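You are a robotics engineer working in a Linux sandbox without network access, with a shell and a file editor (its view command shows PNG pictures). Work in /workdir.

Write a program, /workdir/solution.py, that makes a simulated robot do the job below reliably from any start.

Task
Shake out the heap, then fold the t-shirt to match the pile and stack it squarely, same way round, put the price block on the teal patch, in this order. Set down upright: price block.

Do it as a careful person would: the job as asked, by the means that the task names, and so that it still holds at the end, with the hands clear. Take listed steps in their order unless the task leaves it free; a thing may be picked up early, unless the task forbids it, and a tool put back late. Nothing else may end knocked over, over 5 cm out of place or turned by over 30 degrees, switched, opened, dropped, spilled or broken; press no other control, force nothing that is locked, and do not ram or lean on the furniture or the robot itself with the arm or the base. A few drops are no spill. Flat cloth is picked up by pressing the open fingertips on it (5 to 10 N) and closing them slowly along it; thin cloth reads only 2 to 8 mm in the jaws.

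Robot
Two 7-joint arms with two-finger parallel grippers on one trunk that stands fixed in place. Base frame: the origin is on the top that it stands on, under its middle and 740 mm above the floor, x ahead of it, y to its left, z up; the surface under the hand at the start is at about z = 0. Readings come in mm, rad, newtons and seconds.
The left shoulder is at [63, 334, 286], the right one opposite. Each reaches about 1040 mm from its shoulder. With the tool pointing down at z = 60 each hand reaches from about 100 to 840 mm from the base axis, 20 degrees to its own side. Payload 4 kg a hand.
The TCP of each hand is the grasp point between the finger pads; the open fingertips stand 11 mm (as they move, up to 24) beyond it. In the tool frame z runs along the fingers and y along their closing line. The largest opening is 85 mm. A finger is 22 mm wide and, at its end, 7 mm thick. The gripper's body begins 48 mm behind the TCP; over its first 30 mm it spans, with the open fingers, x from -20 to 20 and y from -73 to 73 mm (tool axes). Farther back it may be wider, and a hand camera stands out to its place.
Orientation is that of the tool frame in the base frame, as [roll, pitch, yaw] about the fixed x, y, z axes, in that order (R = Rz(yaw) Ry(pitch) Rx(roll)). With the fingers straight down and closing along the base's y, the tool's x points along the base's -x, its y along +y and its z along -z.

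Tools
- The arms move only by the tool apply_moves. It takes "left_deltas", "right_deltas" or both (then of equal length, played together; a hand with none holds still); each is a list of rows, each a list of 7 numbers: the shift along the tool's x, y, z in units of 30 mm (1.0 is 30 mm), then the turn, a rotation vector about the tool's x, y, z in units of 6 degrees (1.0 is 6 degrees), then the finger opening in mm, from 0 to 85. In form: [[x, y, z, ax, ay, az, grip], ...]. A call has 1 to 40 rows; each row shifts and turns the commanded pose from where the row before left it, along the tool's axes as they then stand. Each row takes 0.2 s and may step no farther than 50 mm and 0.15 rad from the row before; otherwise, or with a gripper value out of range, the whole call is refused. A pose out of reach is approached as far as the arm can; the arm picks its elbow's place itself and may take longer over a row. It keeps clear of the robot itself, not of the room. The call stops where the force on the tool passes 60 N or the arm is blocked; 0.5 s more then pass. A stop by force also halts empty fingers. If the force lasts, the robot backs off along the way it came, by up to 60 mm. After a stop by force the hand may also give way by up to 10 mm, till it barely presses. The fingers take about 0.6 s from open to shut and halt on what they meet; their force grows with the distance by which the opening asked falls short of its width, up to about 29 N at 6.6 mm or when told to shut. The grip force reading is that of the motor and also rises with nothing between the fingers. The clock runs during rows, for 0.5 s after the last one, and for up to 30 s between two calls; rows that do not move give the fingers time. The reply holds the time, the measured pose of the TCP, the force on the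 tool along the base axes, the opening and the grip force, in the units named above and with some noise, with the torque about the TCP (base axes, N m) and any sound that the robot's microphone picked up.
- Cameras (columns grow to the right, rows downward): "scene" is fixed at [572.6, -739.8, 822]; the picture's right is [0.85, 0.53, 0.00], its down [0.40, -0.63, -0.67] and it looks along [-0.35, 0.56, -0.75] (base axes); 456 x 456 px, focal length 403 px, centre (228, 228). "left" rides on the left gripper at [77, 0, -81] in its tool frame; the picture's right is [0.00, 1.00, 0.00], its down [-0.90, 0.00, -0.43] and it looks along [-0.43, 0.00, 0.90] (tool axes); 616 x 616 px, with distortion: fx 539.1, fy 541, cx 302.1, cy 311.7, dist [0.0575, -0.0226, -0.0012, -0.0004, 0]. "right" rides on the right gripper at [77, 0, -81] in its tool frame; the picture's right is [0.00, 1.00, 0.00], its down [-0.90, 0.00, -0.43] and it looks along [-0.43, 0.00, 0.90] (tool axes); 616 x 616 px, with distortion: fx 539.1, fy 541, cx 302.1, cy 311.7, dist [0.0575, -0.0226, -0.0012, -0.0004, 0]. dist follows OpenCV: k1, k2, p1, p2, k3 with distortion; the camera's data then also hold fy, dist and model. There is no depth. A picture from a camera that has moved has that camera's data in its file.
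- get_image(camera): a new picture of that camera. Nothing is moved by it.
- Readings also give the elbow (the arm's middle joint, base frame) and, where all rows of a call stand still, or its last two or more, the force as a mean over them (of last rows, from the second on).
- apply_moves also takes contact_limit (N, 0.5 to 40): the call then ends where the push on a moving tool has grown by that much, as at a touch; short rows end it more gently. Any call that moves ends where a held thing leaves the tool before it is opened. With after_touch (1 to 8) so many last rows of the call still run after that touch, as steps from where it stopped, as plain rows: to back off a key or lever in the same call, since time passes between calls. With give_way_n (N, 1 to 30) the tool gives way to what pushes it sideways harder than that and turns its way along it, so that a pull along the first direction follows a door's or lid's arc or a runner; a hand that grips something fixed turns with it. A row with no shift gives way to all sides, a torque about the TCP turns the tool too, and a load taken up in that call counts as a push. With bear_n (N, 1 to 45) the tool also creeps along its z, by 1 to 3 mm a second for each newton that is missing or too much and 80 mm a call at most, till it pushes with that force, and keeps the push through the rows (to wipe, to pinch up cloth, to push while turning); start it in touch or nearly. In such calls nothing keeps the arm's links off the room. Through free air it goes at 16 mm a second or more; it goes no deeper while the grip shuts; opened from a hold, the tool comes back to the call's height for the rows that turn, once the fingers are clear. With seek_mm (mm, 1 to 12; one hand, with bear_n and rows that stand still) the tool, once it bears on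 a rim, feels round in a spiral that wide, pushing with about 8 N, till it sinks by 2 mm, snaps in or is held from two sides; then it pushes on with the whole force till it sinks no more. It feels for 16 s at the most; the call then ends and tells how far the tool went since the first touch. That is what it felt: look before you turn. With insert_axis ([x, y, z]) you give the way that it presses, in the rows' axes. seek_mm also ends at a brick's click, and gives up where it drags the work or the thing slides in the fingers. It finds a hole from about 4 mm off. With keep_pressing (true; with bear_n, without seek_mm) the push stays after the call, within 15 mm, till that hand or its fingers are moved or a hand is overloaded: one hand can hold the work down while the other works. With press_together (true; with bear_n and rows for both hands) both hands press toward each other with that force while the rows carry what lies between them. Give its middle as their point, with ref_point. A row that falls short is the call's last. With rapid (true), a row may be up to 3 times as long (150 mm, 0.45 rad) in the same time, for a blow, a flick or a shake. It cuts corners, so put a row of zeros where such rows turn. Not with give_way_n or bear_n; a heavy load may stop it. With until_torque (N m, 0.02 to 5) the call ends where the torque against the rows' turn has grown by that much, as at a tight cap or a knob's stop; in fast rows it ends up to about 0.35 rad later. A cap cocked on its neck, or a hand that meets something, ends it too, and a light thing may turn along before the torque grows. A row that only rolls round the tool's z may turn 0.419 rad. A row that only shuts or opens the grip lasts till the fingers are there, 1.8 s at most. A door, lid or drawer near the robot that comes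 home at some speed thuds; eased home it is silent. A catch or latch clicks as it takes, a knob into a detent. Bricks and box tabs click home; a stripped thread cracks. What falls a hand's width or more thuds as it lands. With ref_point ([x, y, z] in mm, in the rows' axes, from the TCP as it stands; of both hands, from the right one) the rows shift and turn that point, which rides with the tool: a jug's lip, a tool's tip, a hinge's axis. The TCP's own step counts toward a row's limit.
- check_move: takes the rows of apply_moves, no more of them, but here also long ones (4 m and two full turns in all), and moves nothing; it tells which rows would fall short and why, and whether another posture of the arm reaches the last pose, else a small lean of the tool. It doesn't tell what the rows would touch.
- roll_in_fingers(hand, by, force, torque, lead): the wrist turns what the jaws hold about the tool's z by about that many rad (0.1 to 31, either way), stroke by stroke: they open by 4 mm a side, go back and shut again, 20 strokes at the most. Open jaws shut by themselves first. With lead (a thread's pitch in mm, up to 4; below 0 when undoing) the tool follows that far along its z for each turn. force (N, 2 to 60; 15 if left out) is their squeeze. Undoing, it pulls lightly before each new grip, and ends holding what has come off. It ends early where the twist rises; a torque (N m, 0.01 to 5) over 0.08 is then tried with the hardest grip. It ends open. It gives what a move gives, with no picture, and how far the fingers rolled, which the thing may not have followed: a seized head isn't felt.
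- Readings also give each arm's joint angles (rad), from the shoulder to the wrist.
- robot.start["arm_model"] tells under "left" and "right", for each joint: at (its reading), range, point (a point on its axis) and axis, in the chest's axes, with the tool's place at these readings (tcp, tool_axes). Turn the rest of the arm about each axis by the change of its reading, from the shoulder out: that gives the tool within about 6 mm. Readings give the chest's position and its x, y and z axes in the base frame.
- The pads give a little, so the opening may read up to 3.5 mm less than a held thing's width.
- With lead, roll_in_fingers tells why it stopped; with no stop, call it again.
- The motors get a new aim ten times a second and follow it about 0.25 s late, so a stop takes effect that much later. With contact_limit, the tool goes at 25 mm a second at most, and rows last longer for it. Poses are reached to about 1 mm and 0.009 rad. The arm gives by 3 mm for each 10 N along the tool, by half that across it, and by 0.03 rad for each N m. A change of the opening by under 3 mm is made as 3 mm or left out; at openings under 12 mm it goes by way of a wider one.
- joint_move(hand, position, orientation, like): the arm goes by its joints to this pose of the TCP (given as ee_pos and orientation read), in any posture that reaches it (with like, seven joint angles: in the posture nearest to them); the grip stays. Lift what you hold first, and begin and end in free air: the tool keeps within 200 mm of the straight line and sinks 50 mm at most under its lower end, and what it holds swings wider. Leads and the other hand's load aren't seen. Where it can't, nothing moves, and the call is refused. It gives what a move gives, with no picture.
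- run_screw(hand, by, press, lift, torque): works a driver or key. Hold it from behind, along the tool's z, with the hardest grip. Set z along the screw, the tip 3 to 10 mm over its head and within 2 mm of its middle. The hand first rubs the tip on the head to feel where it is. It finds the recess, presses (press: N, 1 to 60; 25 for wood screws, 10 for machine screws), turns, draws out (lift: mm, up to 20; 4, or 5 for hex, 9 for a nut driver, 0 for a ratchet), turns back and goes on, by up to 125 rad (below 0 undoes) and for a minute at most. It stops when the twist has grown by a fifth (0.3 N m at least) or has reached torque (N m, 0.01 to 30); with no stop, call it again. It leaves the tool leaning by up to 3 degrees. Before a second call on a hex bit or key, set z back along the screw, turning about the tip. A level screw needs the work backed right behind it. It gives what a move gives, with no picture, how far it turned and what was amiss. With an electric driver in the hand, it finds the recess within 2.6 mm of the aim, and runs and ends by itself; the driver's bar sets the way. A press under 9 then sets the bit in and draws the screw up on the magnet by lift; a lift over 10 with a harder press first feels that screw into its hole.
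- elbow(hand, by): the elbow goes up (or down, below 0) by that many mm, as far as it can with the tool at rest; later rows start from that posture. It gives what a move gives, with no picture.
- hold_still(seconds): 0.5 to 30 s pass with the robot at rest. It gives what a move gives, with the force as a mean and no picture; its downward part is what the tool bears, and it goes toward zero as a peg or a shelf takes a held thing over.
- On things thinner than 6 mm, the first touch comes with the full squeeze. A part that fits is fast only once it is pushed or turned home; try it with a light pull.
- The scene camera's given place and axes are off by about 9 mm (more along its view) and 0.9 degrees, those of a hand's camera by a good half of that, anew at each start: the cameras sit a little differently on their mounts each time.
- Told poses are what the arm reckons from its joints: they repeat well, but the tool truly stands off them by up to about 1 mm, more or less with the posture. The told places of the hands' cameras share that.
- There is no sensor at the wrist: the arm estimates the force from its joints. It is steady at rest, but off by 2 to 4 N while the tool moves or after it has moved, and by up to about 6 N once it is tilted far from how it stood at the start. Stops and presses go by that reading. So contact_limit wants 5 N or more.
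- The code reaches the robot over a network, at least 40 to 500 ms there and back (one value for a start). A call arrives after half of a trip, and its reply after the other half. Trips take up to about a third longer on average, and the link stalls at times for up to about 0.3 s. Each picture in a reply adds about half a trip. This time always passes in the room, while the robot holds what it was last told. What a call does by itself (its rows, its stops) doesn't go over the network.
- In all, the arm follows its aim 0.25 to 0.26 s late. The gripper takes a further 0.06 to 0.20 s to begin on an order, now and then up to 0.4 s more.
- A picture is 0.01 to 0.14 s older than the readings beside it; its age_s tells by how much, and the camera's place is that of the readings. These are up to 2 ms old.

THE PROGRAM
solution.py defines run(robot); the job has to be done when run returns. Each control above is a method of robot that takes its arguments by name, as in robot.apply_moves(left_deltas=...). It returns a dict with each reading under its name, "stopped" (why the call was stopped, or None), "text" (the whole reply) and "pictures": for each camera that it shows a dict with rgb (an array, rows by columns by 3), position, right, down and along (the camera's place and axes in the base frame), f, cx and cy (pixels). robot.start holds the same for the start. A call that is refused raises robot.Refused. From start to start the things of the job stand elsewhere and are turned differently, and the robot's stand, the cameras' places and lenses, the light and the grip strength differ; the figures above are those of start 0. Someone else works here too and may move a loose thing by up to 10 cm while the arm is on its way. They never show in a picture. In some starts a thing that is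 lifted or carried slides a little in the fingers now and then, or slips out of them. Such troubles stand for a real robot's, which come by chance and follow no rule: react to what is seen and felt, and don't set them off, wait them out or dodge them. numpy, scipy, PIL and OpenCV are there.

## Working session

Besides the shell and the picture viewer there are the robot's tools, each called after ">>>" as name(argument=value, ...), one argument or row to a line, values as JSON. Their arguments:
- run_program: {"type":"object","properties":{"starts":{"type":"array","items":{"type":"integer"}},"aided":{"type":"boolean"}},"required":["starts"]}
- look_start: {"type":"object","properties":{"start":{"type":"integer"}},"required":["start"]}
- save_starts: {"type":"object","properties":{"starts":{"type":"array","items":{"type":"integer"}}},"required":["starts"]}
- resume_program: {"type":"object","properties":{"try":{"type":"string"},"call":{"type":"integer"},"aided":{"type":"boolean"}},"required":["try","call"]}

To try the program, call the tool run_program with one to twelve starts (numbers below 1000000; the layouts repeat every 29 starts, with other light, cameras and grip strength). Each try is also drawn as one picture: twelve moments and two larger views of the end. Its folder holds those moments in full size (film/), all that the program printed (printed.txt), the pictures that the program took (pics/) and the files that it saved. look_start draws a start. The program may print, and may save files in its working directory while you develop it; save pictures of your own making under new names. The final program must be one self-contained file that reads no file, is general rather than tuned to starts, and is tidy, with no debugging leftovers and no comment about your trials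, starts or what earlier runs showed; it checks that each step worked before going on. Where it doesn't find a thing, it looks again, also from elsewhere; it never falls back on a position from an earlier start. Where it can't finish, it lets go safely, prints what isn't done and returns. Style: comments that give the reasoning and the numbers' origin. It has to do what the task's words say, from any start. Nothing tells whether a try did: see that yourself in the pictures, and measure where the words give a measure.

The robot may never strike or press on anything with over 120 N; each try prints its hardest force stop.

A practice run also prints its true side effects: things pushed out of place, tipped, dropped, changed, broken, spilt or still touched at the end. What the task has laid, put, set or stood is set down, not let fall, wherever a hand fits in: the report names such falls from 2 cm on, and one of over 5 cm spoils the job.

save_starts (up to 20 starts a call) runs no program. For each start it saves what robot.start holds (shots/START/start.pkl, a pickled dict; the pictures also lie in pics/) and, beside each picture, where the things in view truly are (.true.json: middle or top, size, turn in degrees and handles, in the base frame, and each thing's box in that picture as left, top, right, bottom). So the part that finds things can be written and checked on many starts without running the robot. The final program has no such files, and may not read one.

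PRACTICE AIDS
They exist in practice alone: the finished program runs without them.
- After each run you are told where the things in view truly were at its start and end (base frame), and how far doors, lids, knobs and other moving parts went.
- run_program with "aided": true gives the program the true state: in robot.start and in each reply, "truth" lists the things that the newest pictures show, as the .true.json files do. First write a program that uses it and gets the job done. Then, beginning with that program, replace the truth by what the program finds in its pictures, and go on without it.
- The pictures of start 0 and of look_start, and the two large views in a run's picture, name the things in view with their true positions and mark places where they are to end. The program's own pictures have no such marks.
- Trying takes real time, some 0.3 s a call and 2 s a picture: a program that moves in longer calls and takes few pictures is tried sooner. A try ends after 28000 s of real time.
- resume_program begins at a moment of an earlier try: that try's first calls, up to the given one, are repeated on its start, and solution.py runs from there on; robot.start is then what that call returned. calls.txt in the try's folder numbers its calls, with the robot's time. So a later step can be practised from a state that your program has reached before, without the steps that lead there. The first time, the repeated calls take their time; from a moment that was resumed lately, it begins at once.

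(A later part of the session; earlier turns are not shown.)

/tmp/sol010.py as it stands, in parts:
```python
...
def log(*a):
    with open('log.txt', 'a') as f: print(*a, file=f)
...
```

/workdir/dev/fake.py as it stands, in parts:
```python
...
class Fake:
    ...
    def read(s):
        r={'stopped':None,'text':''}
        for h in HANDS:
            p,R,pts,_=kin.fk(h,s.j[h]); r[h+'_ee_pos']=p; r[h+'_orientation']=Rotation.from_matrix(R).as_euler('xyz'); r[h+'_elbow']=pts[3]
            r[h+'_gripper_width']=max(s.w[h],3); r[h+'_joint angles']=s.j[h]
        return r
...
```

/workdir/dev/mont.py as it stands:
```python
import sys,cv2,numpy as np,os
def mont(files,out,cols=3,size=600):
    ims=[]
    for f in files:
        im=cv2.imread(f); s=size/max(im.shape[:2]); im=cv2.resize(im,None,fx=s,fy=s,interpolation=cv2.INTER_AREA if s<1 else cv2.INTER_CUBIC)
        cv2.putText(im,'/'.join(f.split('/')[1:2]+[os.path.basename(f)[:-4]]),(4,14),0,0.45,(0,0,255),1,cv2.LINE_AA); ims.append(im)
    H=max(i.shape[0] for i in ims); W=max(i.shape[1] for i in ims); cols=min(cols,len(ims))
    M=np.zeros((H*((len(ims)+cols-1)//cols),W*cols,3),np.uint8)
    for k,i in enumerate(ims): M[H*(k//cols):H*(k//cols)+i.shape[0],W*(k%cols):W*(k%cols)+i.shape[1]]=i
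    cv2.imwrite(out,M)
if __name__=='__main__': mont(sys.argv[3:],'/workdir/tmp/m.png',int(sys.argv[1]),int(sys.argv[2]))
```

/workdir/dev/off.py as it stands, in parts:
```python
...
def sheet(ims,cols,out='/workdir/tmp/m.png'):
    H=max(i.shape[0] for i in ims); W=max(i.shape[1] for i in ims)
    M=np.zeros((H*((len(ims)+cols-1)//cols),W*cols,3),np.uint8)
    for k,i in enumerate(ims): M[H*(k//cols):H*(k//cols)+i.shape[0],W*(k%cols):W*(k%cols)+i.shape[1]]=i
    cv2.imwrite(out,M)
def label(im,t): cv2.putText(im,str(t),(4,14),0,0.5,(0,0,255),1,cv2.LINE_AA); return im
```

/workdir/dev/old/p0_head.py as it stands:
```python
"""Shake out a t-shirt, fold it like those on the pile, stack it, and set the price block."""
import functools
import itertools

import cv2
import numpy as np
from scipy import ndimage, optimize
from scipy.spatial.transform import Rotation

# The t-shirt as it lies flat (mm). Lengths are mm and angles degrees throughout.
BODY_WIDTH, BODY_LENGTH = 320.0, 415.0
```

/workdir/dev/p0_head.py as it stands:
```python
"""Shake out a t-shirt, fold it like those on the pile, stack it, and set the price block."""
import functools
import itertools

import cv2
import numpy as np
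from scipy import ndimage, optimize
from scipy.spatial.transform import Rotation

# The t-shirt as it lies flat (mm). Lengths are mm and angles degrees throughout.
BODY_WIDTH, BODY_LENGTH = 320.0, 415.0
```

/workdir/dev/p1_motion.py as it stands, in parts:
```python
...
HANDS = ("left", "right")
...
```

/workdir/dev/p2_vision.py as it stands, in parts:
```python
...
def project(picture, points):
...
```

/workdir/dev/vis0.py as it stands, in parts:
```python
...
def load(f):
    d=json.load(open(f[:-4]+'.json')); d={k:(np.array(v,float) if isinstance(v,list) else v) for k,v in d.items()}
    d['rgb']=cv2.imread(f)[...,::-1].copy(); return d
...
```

>>> run_program(
  starts=[0,1,2,3,4,5,7,8,10,14,21,24],
  aided=true,
)

```text
start 0: the program ran to its end; ended at 941 s after 272 calls; force stops 0; side effects: none; picture: runs/017_start0/film.png
truly, at the start (base frame, mm): rumpled yellow t-shirt middle [259.0, -551.0, 28.0], its own corners (two of the hem, then the upper outer ends) [[324.0, -559.0, 2.0], [283.0, -477.0, 2.0], [249.0, -455.0, 1.0], [315.0, -626.0, 1.0]], the middle of its top edge [158.0, -545.0, 2.0], 20% lying open; price block middle [568.0, 192.0, 17.0], turned 85.0 degrees; teal patch top [497.0, 63.0, 6.0], turned 91.0 degrees; folded yellow t-shirt middle [344.0, 122.0, 37.0], turned 92.0 degrees; shirt board middle [373.0, 120.0, 3.0], turned 91.0 degrees; folded yellow t-shirt middle [336.0, 119.0, 16.0], turned 91.0 degrees
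truly, at the end (base frame, mm): rumpled yellow t-shirt middle [359.0, 124.0, 61.0], its own corners (two of the hem, then the upper outer ends) [[311.0, 66.0, 53.0], [297.0, 180.0, 55.0], [272.0, 158.0, 49.0], [297.0, 78.0, 50.0]], the middle of its top edge [245.0, 99.0, 49.0], 28% lying open; price block middle [498.0, 63.0, 23.0], turned 90.0 degrees; teal patch top [497.0, 63.0, 6.0], turned 91.0 degrees; folded yellow t-shirt middle [329.0, 123.0, 37.0], turned 91.0 degrees; shirt board middle [373.0, 120.0, 3.0], turned 91.0 degrees; folded yellow t-shirt middle [327.0, 120.0, 16.0], turned 91.0 degrees
open v6 1535 [319, 438] (0, 14, 28, 18, 28) 12 388
 top1 laid [16, 5, -6, 5] z [81.0]
 top2 pat [16, 5, -6, 4] z [80.0]
 top3 iron [-5, 7, -3, 21] z [96.0]
  relay [6.1, 3.8] (0, 30, 50, 22, 25)
 top4 relaid [-9, -7, -1, 27] z [94.0]
open v16 4840 [304, 429] (42, 24, 35, 18, 22) 0 372
 top5 laid [-5, -6, -6, 21] z [89.0]
 top6 iron [-5, 0, -8, 5] z [85.0]
 top7 pat [-5, 0, -8, 4] z [85.0]
enough
block set

start 1: the program ran to its end; ended at 825 s after 265 calls; force stops 0; side effects: none; picture: runs/017_start1/film.png
truly, at the start (base frame, mm): rumpled yellow t-shirt middle [114.0, -630.0, 28.0], its own corners (two of the hem, then the upper outer ends) [[171.0, -662.0, 2.0], [163.0, -571.0, 2.0], [140.0, -537.0, 1.0], [137.0, -721.0, 1.0]], the middle of its top edge [21.0, -588.0, 2.0], 20% lying open; price block middle [456.0, 133.0, 17.0], turned 85.0 degrees; teal patch top [390.0, -90.0, 6.0], turned 88.0 degrees; folded yellow t-shirt middle [240.0, -24.0, 37.0], turned 89.0 degrees; shirt board middle [268.0, -27.0, 3.0], turned 88.0 degrees; folded yellow t-shirt middle [233.0, -24.0, 16.0], turned 88.0 degrees
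truly, at the end (base frame, mm): rumpled yellow t-shirt middle [270.0, -25.0, 60.0], its own corners (two of the hem, then the upper outer ends) [[208.0, -82.0, 51.0], [182.0, 53.0, 60.0], [201.0, -33.0, 63.0], [201.0, -73.0, 54.0]], the middle of its top edge [154.0, -51.0, 49.0], 30% lying open; price block middle [456.0, 133.0, 17.0], turned 85.0 degrees; teal patch top [390.0, -90.0, 6.0], turned 88.0 degrees; napkin middle [151.0, 453.0, 20.0], its own corners [[159.0, 365.0, 1.0], [173.0, 435.0, 6.0], [160.0, 557.0, 1.0], [69.0, 394.0, 1.0]], 24% lying open
open v6 1494 [319, 428] (0, 30, 50, 22, 25) 12 388
 top1 laid [2, -8, -7, -7] z [82.0]
 top2 pat [2, -10, -7, -9] z [82.0]
 top3 iron [4, 2, 3, 100] z [107.0]
  relay [7.9, 7.9] (42, 24, 35, 18, 22)
 top4 relaid [8, -7, -5, 100] z [116.0]
open v14 4435 [306, 424] (24, 18, 35, 20, 24) 0 372
 top5 laid [-4, -6, -5, -8] z [89.0]
 top6 iron [2, 2, -1, 5] z [84.0]
 top7 pat [0, 0, -3, 3] z [82.0]
enough
ended 265 Trouble('the teal patch is not to be seen')

start 2: the program ran to its end; ended at 1126 s after 343 calls; force stops 0; side effects: none; picture: runs/017_start2/film.png
truly, at the start (base frame, mm): rumpled yellow t-shirt middle [233.0, -649.0, 28.0], its own corners (two of the hem, then the upper outer ends) [[298.0, -661.0, 2.0], [261.0, -577.0, 2.0], [228.0, -553.0, 1.0], [285.0, -727.0, 1.0]], the middle of its top edge [132.0, -639.0, 2.0], 20% lying open; price block middle [545.0, 137.0, 17.0], turned 86.0 degrees; teal patch top [490.0, -97.0, 6.0], turned 87.0 degrees; folded yellow t-shirt middle [342.0, -28.0, 37.0], turned 88.0 degrees; folded yellow t-shirt middle [335.0, -27.0, 16.0], turned 87.0 degrees; shirt board middle [370.0, -31.0, 3.0], turned 87.0 degrees
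truly, at the end (base frame, mm): rumpled yellow t-shirt middle [411.0, -20.0, 55.0], its own corners (two of the hem, then the upper outer ends) [[341.0, -85.0, 55.0], [324.0, 60.0, 49.0], [327.0, -26.0, 49.0], [356.0, 16.0, 62.0]], the middle of its top edge [315.0, -75.0, 49.0], 28% lying open; price block middle [545.0, 137.0, 17.0], turned 86.0 degrees; teal patch top [491.0, -97.0, 6.0], turned 87.0 degrees; napkin middle [251.0, 453.0, 20.0], its own corners [[259.0, 365.0, 1.0], [273.0, 435.0, 6.0], [260.0, 557.0, 1.0], [169.0, 394.0, 1.0]], 24% lying open
open v6 1297 [318, 439] (42, 24, 35, 18, 22) 0 388
 top1 laid [2, -8, 1, 14] z [87.0]
 top2 pat [2, -8, 1, 14] z [86.0]
 top3 iron [6, -8, -5, 2] z [83.0]
  relay [5.3, 7.9] (24, 18, 35, 20, 24)
 top4 relaid [10, -6, -1, 8] z [82.0]
 trouble 230 v18 the left hand fell short
 trouble 234 v19 the left hand fell short
open v24 5972 [319, 436] (0, 14, 28, 18, 28) 12 372
 top5 laid [6, 6, -1, -21] z [84.0]
 top6 iron [22, 32, 25, 100] z [92.0]
 top7 pat [22, 32, 27, 100] z [92.0]
enough
ended 343 Trouble('the teal patch is not to be seen')

start 3: the program ran to its end; ended at 781 s after 253 calls; force stops 0; side effects: none; picture: runs/017_start3/film.png
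truly, at the start (base frame, mm): rumpled yellow t-shirt middle [262.0, -625.0, 28.0], its own corners (two of the hem, then the upper outer ends) [[322.0, -651.0, 2.0], [306.0, -561.0, 2.0], [279.0, -529.0, 1.0], [294.0, -712.0, 1.0]], the middle of its top edge [166.0, -591.0, 2.0], 21% lying open; price block middle [561.0, 94.0, 17.0], turned 91.0 degrees; teal patch top [496.0, -63.0, 6.0], turned 93.0 degrees; folded yellow t-shirt middle [341.0, -10.0, 37.0], turned 94.0 degrees; folded yellow t-shirt middle [332.0, -13.0, 16.0], turned 93.0 degrees; shirt board middle [370.0, -10.0, 3.0], turned 93.0 degrees
truly, at the end (base frame, mm): rumpled yellow t-shirt middle [349.0, 0.0, 61.0], its own corners (two of the hem, then the upper outer ends) [[299.0, -36.0, 58.0], [321.0, 84.0, 57.0], [252.0, -19.0, 49.0], [295.0, -21.0, 49.0]], the middle of its top edge [222.0, -21.0, 39.0], 30% lying open; price block middle [496.0, -65.0, 23.0], turned 93.0 degrees; teal patch top [496.0, -63.0, 6.0], turned 93.0 degrees; folded yellow t-shirt middle [342.0, -10.0, 37.0], turned 94.0 degrees; shirt board middle [370.0, -10.0, 3.0], turned 93.0 degrees; folded yellow t-shirt middle [332.0, -13.0, 16.0], turned 93.0 degrees
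open v6 1405 [319, 440] (24, 18, 35, 20, 24) 0 372
 top1 laid [-1, -4, -7, -1] z [87.0]
 top2 pat [-1, -5, -7, -1] z [87.0]
 top3 iron [9, 6, 2, 48] z [95.0]
  relay [2.4, 8.8] (0, 14, 28, 18, 28)
 top4 relaid [5, -1, -3, 49] z [97.0]
open v14 3945 [311, 428] (0, 30, 50, 22, 25) 12 388
 top5 laid [-3, -12, -2, 21] z [86.0]
 top6 iron [-3, -10, -6, 4] z [86.0]
 top7 pat [-3, -10, -7, 4] z [86.0]
enough
block set

start 4: the program ran to its end; ended at 896 s after 290 calls; force stops 0; side effects: none; picture: runs/017_start4/film.png
truly, at the start (base frame, mm): rumpled yellow t-shirt middle [305.0, -647.0, 28.0], its own corners (two of the hem, then the upper outer ends) [[366.0, -672.0, 2.0], [347.0, -582.0, 2.0], [320.0, -552.0, 1.0], [340.0, -734.0, 1.0]], the middle of its top edge [209.0, -616.0, 2.0], 20% lying open; price block middle [568.0, 110.0, 17.0], turned 90.0 degrees; teal patch top [489.0, -40.0, 6.0], turned 84.0 degrees; folded yellow t-shirt middle [344.0, 36.0, 37.0], turned 85.0 degrees; folded yellow t-shirt middle [338.0, 40.0, 16.0], turned 84.0 degrees; shirt board middle [373.0, 32.0, 3.0], turned 84.0 degrees
truly, at the end (base frame, mm): rumpled yellow t-shirt middle [353.0, 23.0, 60.0], its own corners (two of the hem, then the upper outer ends) [[247.0, -23.0, 56.0], [323.0, 120.0, 47.0], [276.0, 28.0, 62.0], [308.0, 78.0, 57.0]], the middle of its top edge [252.0, 88.0, 50.0], 29% lying open; price block middle [490.0, -39.0, 23.0], turned 84.0 degrees; teal patch top [489.0, -40.0, 6.0], turned 84.0 degrees; folded yellow t-shirt middle [306.0, 15.0, 37.0], turned 70.0 degrees; shirt board middle [373.0, 32.0, 3.0], turned 84.0 degrees; folded yellow t-shirt middle [313.0, 32.0, 16.0], turned 78.0 degrees
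open v6 1288 [319, 440] (0, 14, 28, 18, 28) 12 372
 top1 laid [16, 3, 2, 1] z [82.0]
 top2 iron [41, 24, 30, 100] z [81.0]
 top3 pat [41, 22, 30, 100] z [81.0]
  relay [2.4, 0.4] (42, 24, 35, 18, 22)
 top4 relaid [55, 23, 1, 7] z [81.0]
open v19 5099 [320, 441] (42, 24, 35, 18, 22) 0 388
 top5 laid [-15, -10, -9, 7] z [87.0]
 top6 pat [-15, -9, -9, 7] z [85.0]
 top7 iron [1, 6, 4, 31] z [88.0]
enough
block set

start 5: the program ran to its end; ended at 525 s after 163 calls; force stops 0; side effects: none; picture: runs/017_start5/film.png
truly, at the start (base frame, mm): rumpled yellow t-shirt middle [198.0, -539.0, 28.0], its own corners (two of the hem, then the upper outer ends) [[263.0, -551.0, 2.0], [225.0, -467.0, 2.0], [193.0, -443.0, 1.0], [250.0, -617.0, 1.0]], the middle of its top edge [97.0, -529.0, 2.0], 20% lying open; price block middle [568.0, 213.0, 17.0], turned 80.0 degrees; teal patch top [497.0, 90.0, 6.0], turned 94.0 degrees; folded yellow t-shirt middle [342.0, 140.0, 37.0], turned 95.0 degrees; shirt board middle [370.0, 141.0, 3.0], turned 94.0 degrees; folded yellow t-shirt middle [333.0, 136.0, 16.0], turned 94.0 degrees
truly, at the end (base frame, mm): rumpled yellow t-shirt middle [434.0, -165.0, 5.0], its own corners (two of the hem, then the upper outer ends) [[230.0, -342.0, 12.0], [200.0, -59.0, 2.0], [551.0, 13.0, 7.0], [554.0, -386.0, 5.0]], the middle of its top edge [626.0, -131.0, 2.0], 88% lying open; price block middle [498.0, 89.0, 23.0], turned 94.0 degrees; teal patch top [497.0, 90.0, 6.0], turned 94.0 degrees; folded yellow t-shirt middle [342.0, 140.0, 37.0], turned 95.0 degrees; shirt board middle [370.0, 141.0, 3.0], turned 94.0 degrees; folded yellow t-shirt middle [333.0, 136.0, 16.0], turned 94.0 degrees
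open v11 2918 [316, 440] (0, 30, 50, 22, 25) 12 372
 trouble 129 v13 the shirt no longer lies open
open v15 3259 [313, 441] (24, 18, 35, 20, 24) 0 388
 trouble 147 v16 the shirt no longer lies open
enough
block set

start 7: the program ran to its end; ended at 791 s after 263 calls; force stops 0; side effects: none; picture: runs/017_start7/film.png
truly, at the start (base frame, mm): rumpled yellow t-shirt middle [235.0, -515.0, 28.0], its own corners (two of the hem, then the upper outer ends) [[300.0, -524.0, 2.0], [260.0, -442.0, 2.0], [226.0, -419.0, 1.0], [290.0, -591.0, 1.0]], the middle of its top edge [134.0, -508.0, 2.0], 20% lying open; price block middle [562.0, 215.0, 17.0], turned 88.0 degrees; teal patch top [485.0, 48.0, 6.0], turned 85.0 degrees; folded yellow t-shirt middle [340.0, 123.0, 37.0], turned 85.0 degrees; folded yellow t-shirt middle [333.0, 127.0, 16.0], turned 84.0 degrees; shirt board middle [368.0, 119.0, 3.0], turned 85.0 degrees
truly, at the end (base frame, mm): rumpled yellow t-shirt middle [361.0, 132.0, 60.0], its own corners (two of the hem, then the upper outer ends) [[304.0, 110.0, 52.0], [322.0, 192.0, 60.0], [275.0, 102.0, 53.0], [315.0, 191.0, 58.0]], the middle of its top edge [224.0, 143.0, 46.0], 31% lying open; price block middle [487.0, 47.0, 23.0], turned 85.0 degrees; teal patch top [485.0, 48.0, 6.0], turned 85.0 degrees; folded yellow t-shirt middle [340.0, 123.0, 37.0], turned 85.0 degrees; shirt board middle [368.0, 119.0, 3.0], turned 85.0 degrees; folded yellow t-shirt middle [334.0, 127.0, 16.0], turned 84.0 degrees
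open v6 1303 [319, 440] (42, 24, 35, 18, 22) 0 388
 top1 laid [-7, -12, -4, 1] z [86.0]
 top2 iron [4, 3, 9, 100] z [97.0]
 top3 pat [2, 2, 8, 100] z [97.0]
  relay [6.9, 7.9] (0, 14, 28, 18, 28)
 top4 relaid [0, 5, 10, 100] z [92.0]
open v14 4073 [316, 441] (0, 14, 28, 18, 28) 12 372
 top5 laid [-7, -9, -7, -4] z [83.0]
 top6 pat [-6, -9, -7, -4] z [82.0]
 top7 iron [-6, -10, -8, -6] z [82.0]
block set

start 8: the program ran to its end; ended at 1015 s after 330 calls; force stops 0; side effects: none; picture: runs/017_start8/film.png
truly, at the start (base frame, mm): rumpled yellow t-shirt middle [254.0, -634.0, 28.0], its own corners (two of the hem, then the upper outer ends) [[311.0, -665.0, 2.0], [302.0, -574.0, 2.0], [279.0, -541.0, 1.0], [279.0, -724.0, 1.0]], the middle of its top edge [161.0, -593.0, 2.0], 21% lying open; price block middle [568.0, 128.0, 17.0], turned 81.0 degrees; teal patch top [503.0, -55.0, 6.0], turned 91.0 degrees; folded yellow t-shirt middle [350.0, 3.0, 37.0], turned 92.0 degrees; folded yellow t-shirt middle [342.0, 1.0, 16.0], turned 91.0 degrees; shirt board middle [379.0, 2.0, 3.0], turned 91.0 degrees
truly, at the end (base frame, mm): rumpled yellow t-shirt middle [370.0, 9.0, 60.0], its own corners (two of the hem, then the upper outer ends) [[313.0, -30.0, 52.0], [316.0, 95.0, 58.0], [301.0, -32.0, 57.0], [319.0, 75.0, 51.0]], the middle of its top edge [237.0, -17.0, 48.0], 31% lying open; price block middle [505.0, -57.0, 23.0], turned 90.0 degrees; teal patch top [503.0, -55.0, 6.0], turned 91.0 degrees; napkin middle [250.0, 453.0, 20.0], its own corners [[259.0, 365.0, 1.0], [273.0, 435.0, 6.0], [260.0, 557.0, 1.0], [169.0, 394.0, 1.0]], 24% lying open
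open v6 1369 [311, 432] (24, 18, 35, 20, 24) 0 388
 top1 laid [1, -5, -6, -9] z [91.0]
 top2 iron [-4, 3, 3, 100] z [103.0]
 top3 pat [-4, 2, 3, 100] z [104.0]
  relay [3.6, 7.2] (0, 30, 50, 22, 25)
 top4 relaid [-7, -1, -1, 39] z [109.0]
 trouble 183 v13 the arms would meet
 trouble 186 v14 the arms would meet
open v22 5857 [316, 439] (0, 30, 50, 22, 25) 12 372
 top5 laid [1, -8, 0, -2] z [86.0]
 top6 pat [3, -7, 0, -4] z [85.0]
 top7 iron [3, -7, 0, -3] z [84.0]
enough
ended 330 Trouble('the price block is not to be seen')

start 10: the program ran to its end; ended at 525 s after 154 calls; force stops 0; side effects: none; picture: runs/017_start10/film.png
truly, at the start (base frame, mm): rumpled yellow t-shirt middle [524.0, -376.0, 28.0], its own corners (two of the hem, then the upper outer ends) [[564.0, -324.0, 2.0], [472.0, -319.0, 2.0], [436.0, -338.0, 1.0], [617.0, -365.0, 1.0]], the middle of its top edge [469.0, -462.0, 2.0], 20% lying open; price block middle [254.0, 406.0, 17.0], turned 134.0 degrees; teal patch top [323.0, 235.0, 6.0], turned 140.0 degrees; folded yellow t-shirt middle [178.0, 158.0, 37.0], turned 141.0 degrees; shirt board middle [198.0, 179.0, 3.0], turned 140.0 degrees; folded yellow t-shirt middle [176.0, 148.0, 16.0], turned 140.0 degrees
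truly, at the end (base frame, mm): rumpled yellow t-shirt middle [183.0, 174.0, 63.0], its own corners (two of the hem, then the upper outer ends) [[193.0, 99.0, 60.0], [131.0, 166.0, 53.0], [133.0, 117.0, 58.0], [120.0, 149.0, 52.0]], the middle of its top edge [103.0, 71.0, 49.0], 30% lying open; price block middle [323.0, 236.0, 23.0], turned 140.0 degrees; teal patch top [323.0, 235.0, 6.0], turned 140.0 degrees; folded yellow t-shirt middle [178.0, 158.0, 37.0], turned 141.0 degrees; shirt board middle [198.0, 179.0, 3.0], turned 140.0 degrees; folded yellow t-shirt middle [176.0, 148.0, 16.0], turned 140.0 degrees; pad of kraft card middle [336.0, -612.0, 9.0], turned 142.0 degrees
open v5 1037 [317, 444] (0, 14, 28, 18, 28) 12 388
 trouble 73 v6 the shirt no longer lies open
open v8 1443 [321, 438] (42, 24, 35, 18, 22) 0 372
 top1 laid [7, 5, -7, 14] z [83.0]
 top2 iron [3, -9, -10, 1] z [91.0]
 top3 pat [-1, -13, -11, 0] z [92.0]
enough
block set

start 14: the program ran to its end; ended at 827 s after 243 calls; force stops 0; side effects: none; picture: runs/017_start14/film.png
truly, at the start (base frame, mm): rumpled yellow t-shirt middle [163.0, -613.0, 28.0], its own corners (two of the hem, then the upper outer ends) [[219.0, -647.0, 2.0], [215.0, -555.0, 2.0], [193.0, -521.0, 1.0], [183.0, -704.0, 1.0]], the middle of its top edge [73.0, -566.0, 2.0], 20% lying open; price block middle [442.0, 141.0, 17.0], turned 94.0 degrees; teal patch top [398.0, -99.0, 6.0], turned 89.0 degrees; folded yellow t-shirt middle [248.0, -34.0, 37.0], turned 89.0 degrees; shirt board middle [277.0, -36.0, 3.0], turned 89.0 degrees; folded yellow t-shirt middle [241.0, -33.0, 16.0], turned 88.0 degrees
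truly, at the end (base frame, mm): rumpled yellow t-shirt middle [294.0, -22.0, 58.0], its own corners (two of the hem, then the upper outer ends) [[203.0, -68.0, 52.0], [245.0, 86.0, 3.0], [223.0, -43.0, 74.0], [240.0, 2.0, 53.0]], the middle of its top edge [180.0, 5.0, 49.0], 28% lying open; price block middle [401.0, -102.0, 23.0], turned 88.0 degrees; teal patch top [398.0, -99.0, 6.0], turned 89.0 degrees; folded yellow t-shirt middle [248.0, -34.0, 37.0], turned 89.0 degrees; shirt board middle [277.0, -36.0, 3.0], turned 89.0 degrees; folded yellow t-shirt middle [241.0, -33.0, 16.0], turned 88.0 degrees
open v5 1060 [321, 436] (0, 30, 50, 22, 25) 12 372
 trouble 102 v9 the shirt is not folded in half
open v18 3923 [314, 426] (24, 18, 35, 20, 24) 0 388
 top1 laid [-2, -12, -9, -11] z [91.0]
 top2 iron [2, 12, -1, 31] z [88.0]
 top3 pat [2, 12, -1, 32] z [88.0]
enough
block set

start 21: the program ran to its end; ended at 973 s after 292 calls; force stops 0; side effects: none; picture: runs/017_start21/film.png
truly, at the start (base frame, mm): rumpled yellow t-shirt middle [99.0, -596.0, 28.0], its own corners (two of the hem, then the upper outer ends) [[164.0, -601.0, 2.0], [118.0, -521.0, 2.0], [83.0, -501.0, 1.0], [158.0, -668.0, 1.0]], the middle of its top edge [-3.0, -596.0, 2.0], 21% lying open; price block middle [467.0, 125.0, 17.0], turned 93.0 degrees; teal patch top [396.0, -4.0, 6.0], turned 88.0 degrees; folded yellow t-shirt middle [247.0, 64.0, 37.0], turned 88.0 degrees; shirt board middle [276.0, 61.0, 3.0], turned 88.0 degrees; folded yellow t-shirt middle [241.0, 65.0, 16.0], turned 87.0 degrees
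truly, at the end (base frame, mm): rumpled yellow t-shirt middle [334.0, 66.0, 57.0], its own corners (two of the hem, then the upper outer ends) [[241.0, -27.0, 44.0], [232.0, 114.0, 53.0], [265.0, 64.0, 64.0], [286.0, 106.0, 68.0]], the middle of its top edge [232.0, 104.0, 54.0], 28% lying open; price block middle [467.0, 125.0, 17.0], turned 93.0 degrees; teal patch top [397.0, -4.0, 6.0], turned 88.0 degrees; napkin middle [150.0, 503.0, 20.0], its own corners [[159.0, 415.0, 1.0], [173.0, 485.0, 6.0], [160.0, 607.0, 1.0], [69.0, 444.0, 1.0]], 24% lying open; folded yellow t-shirt middle [276.0, 71.0, 37.0], turned 86.0 degrees; folded yellow t-shirt middle [268.0, 74.0, 16.0], turned 85.0 degrees; shirt board middle [276.0, 61.0, 3.0], turned 88.0 degrees
open v6 1324 [313, 420] (42, 24, 35, 18, 22) 0 372
 top1 laid [-2, 5, -7, -10] z [103.0]
 top2 pat [-4, 5, -8, -3] z [87.0]
 top3 iron [15, 29, 6, 31] z [85.0]
  relay [4.4, 6.5] (0, 30, 50, 22, 25)
 top4 relaid [49, 12, 18, 67] z [87.0]
open v17 5657 [316, 428] (0, 14, 28, 18, 28) 12 388
 top5 laid [6, 1, -5, -5] z [82.0]
 top6 iron [11, 25, 13, 100] z [91.0]
 top7 pat [11, 25, 14, 100] z [90.0]
enough
ended 292 Trouble('the teal patch is not to be seen')

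start 24: the program ran to its end; ended at 937 s after 278 calls; force stops 0; side effects: none; picture: runs/017_start24/film.png
truly, at the start (base frame, mm): rumpled yellow t-shirt middle [247.0, -422.0, 28.0], its own corners (two of the hem, then the upper outer ends) [[312.0, -432.0, 2.0], [273.0, -349.0, 2.0], [239.0, -326.0, 1.0], [301.0, -498.0, 1.0]], the middle of its top edge [146.0, -414.0, 2.0], 20% lying open; price block middle [562.0, 282.0, 17.0], turned 90.0 degrees; teal patch top [491.0, 175.0, 6.0], turned 86.0 degrees; folded yellow t-shirt middle [344.0, 247.0, 37.0], turned 87.0 degrees; folded yellow t-shirt middle [337.0, 249.0, 16.0], turned 86.0 degrees; shirt board middle [372.0, 243.0, 3.0], turned 86.0 degrees
truly, at the end (base frame, mm): rumpled yellow t-shirt middle [396.0, 262.0, 62.0], its own corners (two of the hem, then the upper outer ends) [[283.0, 201.0, 55.0], [353.0, 329.0, 64.0], [331.0, 248.0, 60.0], [355.0, 319.0, 69.0]], the middle of its top edge [311.0, 313.0, 49.0], 26% lying open; price block middle [495.0, 173.0, 23.0], turned 86.0 degrees; teal patch top [491.0, 176.0, 6.0], turned 86.0 degrees; folded yellow t-shirt middle [344.0, 248.0, 37.0], turned 86.0 degrees; shirt board middle [372.0, 244.0, 3.0], turned 86.0 degrees; folded yellow t-shirt middle [337.0, 250.0, 16.0], turned 86.0 degrees
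open v6 1470 [317, 440] (24, 18, 35, 20, 24) 0 372
 top1 laid [-2, -9, -10, 17] z [82.0]
 top2 pat [0, -9, -11, 17] z [82.0]
 top3 iron [7, -8, -8, 6] z [82.0]
  relay [4.9, 4.3] (42, 24, 35, 18, 22)
 top4 relaid [13, 9, 5, 13] z [83.0]
open v15 5201 [316, 439] (0, 30, 50, 22, 25) 12 388
 top5 laid [-12, -15, -8, -11] z [88.0]
 top6 iron [9, 15, 17, 100] z [98.0]
 top7 pat [7, 16, 15, 100] z [98.0]
enough
block set
```

```bash
cd /workdir; f=""; for s in 0 4 1 14 2 7 21 3 8 24 10; do f="$f runs/017_start$s/top1.png"; done; python3 dev/mont.py 6 300 $f; cp tmp/m.png tmp/a.png; f=""; for s in 2 7 21 3 8 24 0 4 1; do f="$f runs/017_start$s/top5.png"; done; python3 dev/mont.py 6 300 $f; python3 -c "
import cv2,numpy as np
cv2.imwrite('/workdir/tmp/m.png',np.vstack([cv2.imread('/workdir/tmp/'+f+'.png') for f in 'am']))"
```

```text
(no output)
```

View /workdir/tmp/m.png

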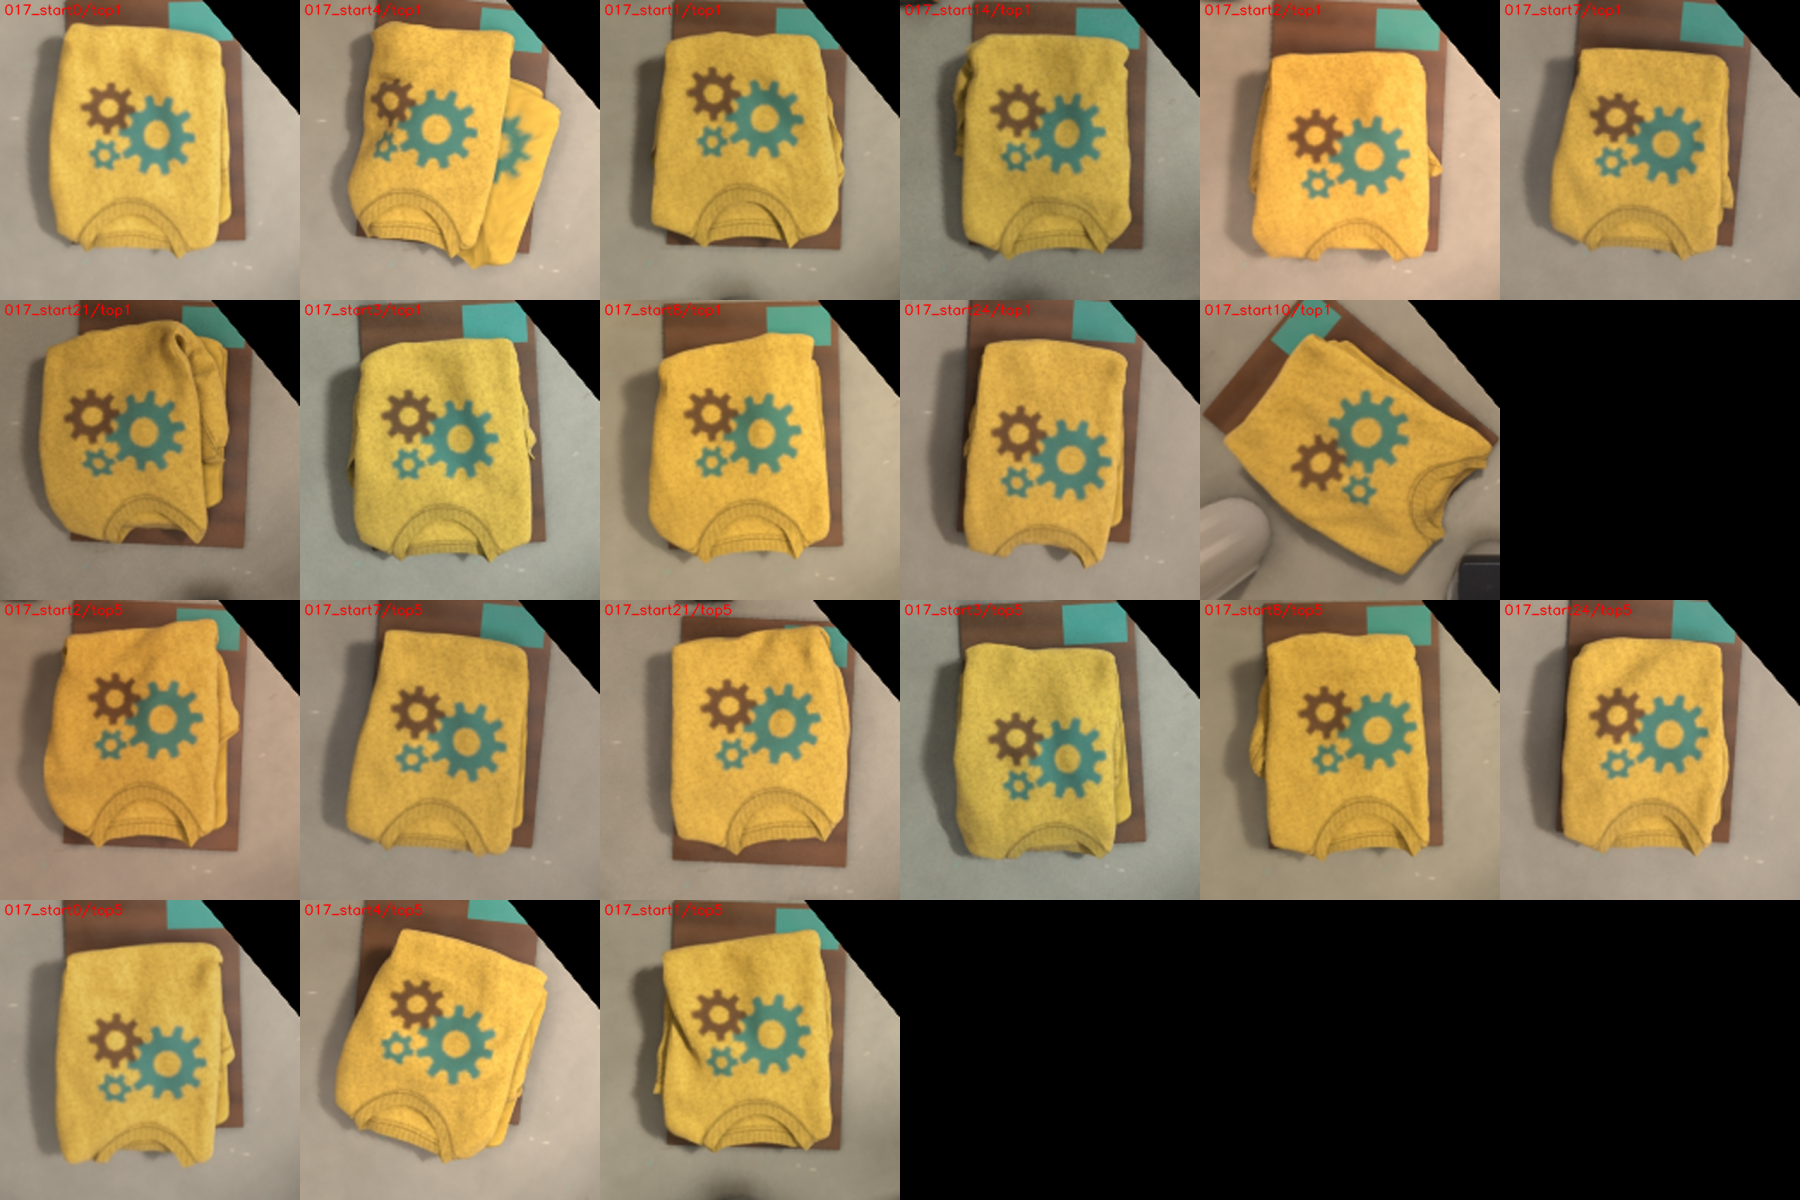

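```bash
cd /workdir; grep "^#\|==" runs/017_start4/log.txt | grep -B9 -A6 -m1 "<lay_on_pile" | cut -c1-190; python3 - <<'E'
import pickle,glob
for s in (0,4):
    for k in range(1,8):
        t=pickle.load(open(f'runs/017_start{s}/top{k}.pkl','rb'))
        print(s,k,[round(x) for x in t[2][0]],[(x['centre'][:2],x['yaw']) for x in t[4] if 'folded' in x['name']])
E
python3 dev/mont.py 4 456 $(ls runs/017_start4/s*_top1.png) $(ls runs/017_start4/film/* | head -7)
```

```text
#110 [2262s t=None] call<snap get_image {'camera': 'right'} 
   == v10 area 39184 at [495, -384] whole True
#111 [2268s t=332.3] call<travel 8   L[382, 60, 431, 130, 0, -9] f[0, 0, -1] w=85.2 e698 R[422, -689, 332, 150, 0, 0] f[-1, -1, 0] w=85.2 e657
#112 [2271s t=None] call<snap get_image {'camera': 'left'} 
   == pinch {'left': ([394, -338], [-1]), 'right': ([400, -435], [-1])}
#113 [2279s t=337.9] call<travel 17   L[394, -336, 142, 260, 0, -12] f[0, -2, -1] w=60.4 e464 R[399, -436, 139, 92, 0, 0] f[0, -1, 2] w=60.0 e680
#114 [2281s t=339.2] call<raise_elbows elbow {'hand': 'left', 'by': 14.513698477983212}  L[394, -336, 142, 260, 0, -12] f[0, -2, 0] w=60.4 e471 R[399, -436, 139, 92, 0, 0] f[0, -1, 2] w=60.0
#115 [2288s t=341.0] call<pinch 5   L[394, -335, 43, 260, -1, -8] f[2, 0, 0] w=60.4 e406 R[399, -434, 42, 92, 0, 0] f[-2, -1, 2] w=60.0 e638
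#116 [2387s t=346.2] call<pinch 7 {'bear_n': 7.0}  L[396, -339, 34, 260, -1, -8] f[3, -2, 7] w=9.2 e399 R[401, -435, 32, 92, 0, 0] f[0, -2, 8] w=8.4 e631
#117 [2525s t=353.3] call<lay_on_pile 31   L[209, 95, 338, 248, -32, 1] f[-23, -2, 6] w=8.0 e695 R[217, -1, 331, 80, -29, 7] f[26, 0, -8] w=8.0 e688
#118 [2766s t=360.0] call<release 24   L[451, 93, 64, 241, -5, 1] f[1, 0, 0] w=13.6 e597 R[464, -11, 113, 73, -2, 12] f[-1, -1, 1] w=14.0 e623
#119 [2801s t=362.7] call<release 8   L[450, 94, 214, 241, 0, 0] f[0, -2, 0] w=49.6 e661 R[466, -9, 214, 73, -5, 6] f[-2, -2, 0] w=50.0 e638
#120 [2813s t=367.2] call<travel 15   L[363, 36, 454, 130, 3, -6] f[1, 0, 0] w=85.2 e699 R[425, -688, 331, 150, 0, 0] f[0, -1, 2] w=84.8 e656
#121 [2815s t=None] call<snap get_image {'camera': 'left'} 
#122 [2817s t=None] call<scene get_image {'camera': 'scene'} 
#123 [2821s t=370.7] call<travel 7   L[383, 31, 154, 172, 0, 0] f[1, -1, 1] w=85.2 e658 R[421, -691, 330, 150, 0, 0] f[0, -1, 0] w=84.8 e657
0 1 [347, 122] [([344.0, 122.0], 92.0), ([336.0, 119.0], 91.0)]
0 2 [347, 122] [([344.0, 122.0], 92.0), ([336.0, 119.0], 91.0)]
0 3 [347, 122] [([344.0, 122.0], 92.0), ([336.0, 119.0], 91.0)]
0 4 [347, 122] [([329.0, 122.0], 91.0), ([327.0, 120.0], 91.0)]
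0 5 [334, 123] [([329.0, 123.0], 91.0), ([327.0, 120.0], 91.0)]
0 6 [334, 123] [([329.0, 123.0], 91.0), ([327.0, 120.0], 91.0)]
0 7 [334, 123] [([329.0, 123.0], 91.0), ([327.0, 120.0], 91.0)]
4 1 [348, 36] [([322.0, 16.0], 69.0), ([327.0, 31.0], 76.0)]
4 2 [348, 36] [([322.0, 16.0], 69.0), ([327.0, 31.0], 76.0)]
4 3 [348, 36] [([322.0, 16.0], 69.0), ([327.0, 31.0], 76.0)]
4 4 [348, 36] [([306.0, 15.0], 70.0), ([313.0, 32.0], 78.0)]
4 5 [313, 19] [([306.0, 15.0], 70.0), ([313.0, 32.0], 78.0)]
4 6 [313, 19] [([306.0, 15.0], 70.0), ([313.0, 32.0], 78.0)]
4 7 [313, 19] [([306.0, 15.0], 70.0), ([313.0, 32.0], 78.0)]
```

View /workdir/tmp/m.png

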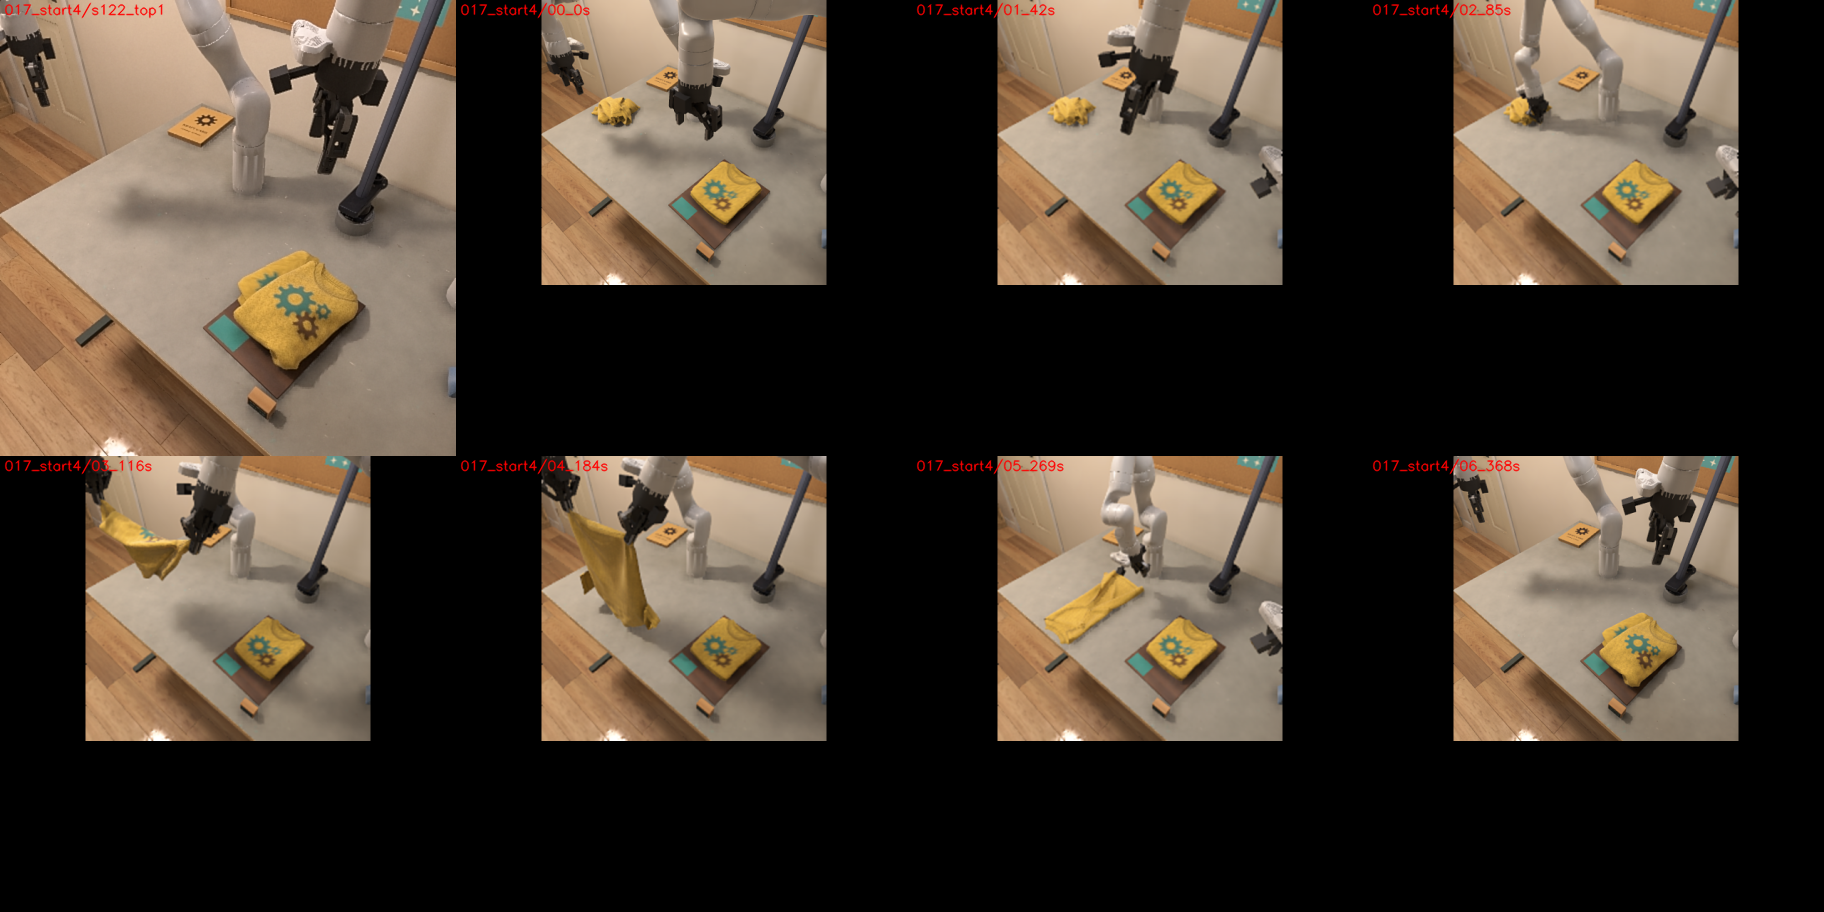

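```bash
cd /workdir; python3 - <<'E'
exec(open('/workdir/dev/off.py').read())
import re,pickle
ims=[]
for s in (4,5,24,0,7,13,16,19):
    st=pickle.load(open(f'shots/{s}/start.pkl','rb')); pic=st['pictures']['scene']
    for h in HANDS:
        p=np.array(st[h+'_ee_pos']); R=Rotation.from_euler('xyz',st[h+'_orientation']).as_matrix()
        c=project(pic,p+R@[0,0,-110]); 
        if not(50<c[0]<406 and 50<c[1]<406): continue
        im=cv2.resize(np.pad(pic['rgb'],((100,100),(100,100),(0,0)))[int(c[1]):int(c[1])+200,int(c[0]):int(c[0])+200,::-1],None,fx=2.2,fy=2.2,interpolation=cv2.INTER_CUBIC)
        px=lambda q:tuple(int(v) for v in (project(pic,p+R@np.array(q,float))-c.astype(int)+100)*2.2)
        for q,col in (((78,0,-88),(0,0,255)),((-78,0,-88),(0,255,0)),((0,78,-88),(255,0,0)),((0,-78,-88),(255,255,0)),((0,0,0),(255,0,255))): cv2.circle(im,px(q),4,col,-1)
        ims.append(label(im,f'{s}{h}'))
sheet(ims[:8],4)
E
# hand-to-hand contacts in all logs
python3 - <<'E'
import re,glob
for f in sorted(glob.glob('/workdir/runs/01[67]_*/log.txt')):
    for l in open(f):
        m=re.findall(r'f\[(-?\d+), (-?\d+), (-?\d+)\]',l)
        if m and max(abs(int(v)) for t in m for v in t)>13: print(f[14:25],re.sub(r'\[ *\d+s t=[\d.]*\] call<','',l.strip())[:175])
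E
```

```text
017_start21 #119 lay_on_pile 32   L[115, 112, 339, 252, -41, 2] f[-31, -6, 14] w=6.5 e702 R[136, 18, 329, 84, -37, 6] f[35, 6, -18] w=4.8 e689
017_start4/ #117 lay_on_pile 31   L[209, 95, 338, 248, -32, 1] f[-23, -2, 6] w=8.0 e695 R[217, -1, 331, 80, -29, 7] f[26, 0, -8] w=8.0 e688
017_start4/ #162 pinch 5   R[488, -18, 37, 68, 0, 1] f[-2, -3, 15] w=37.2 e571
```

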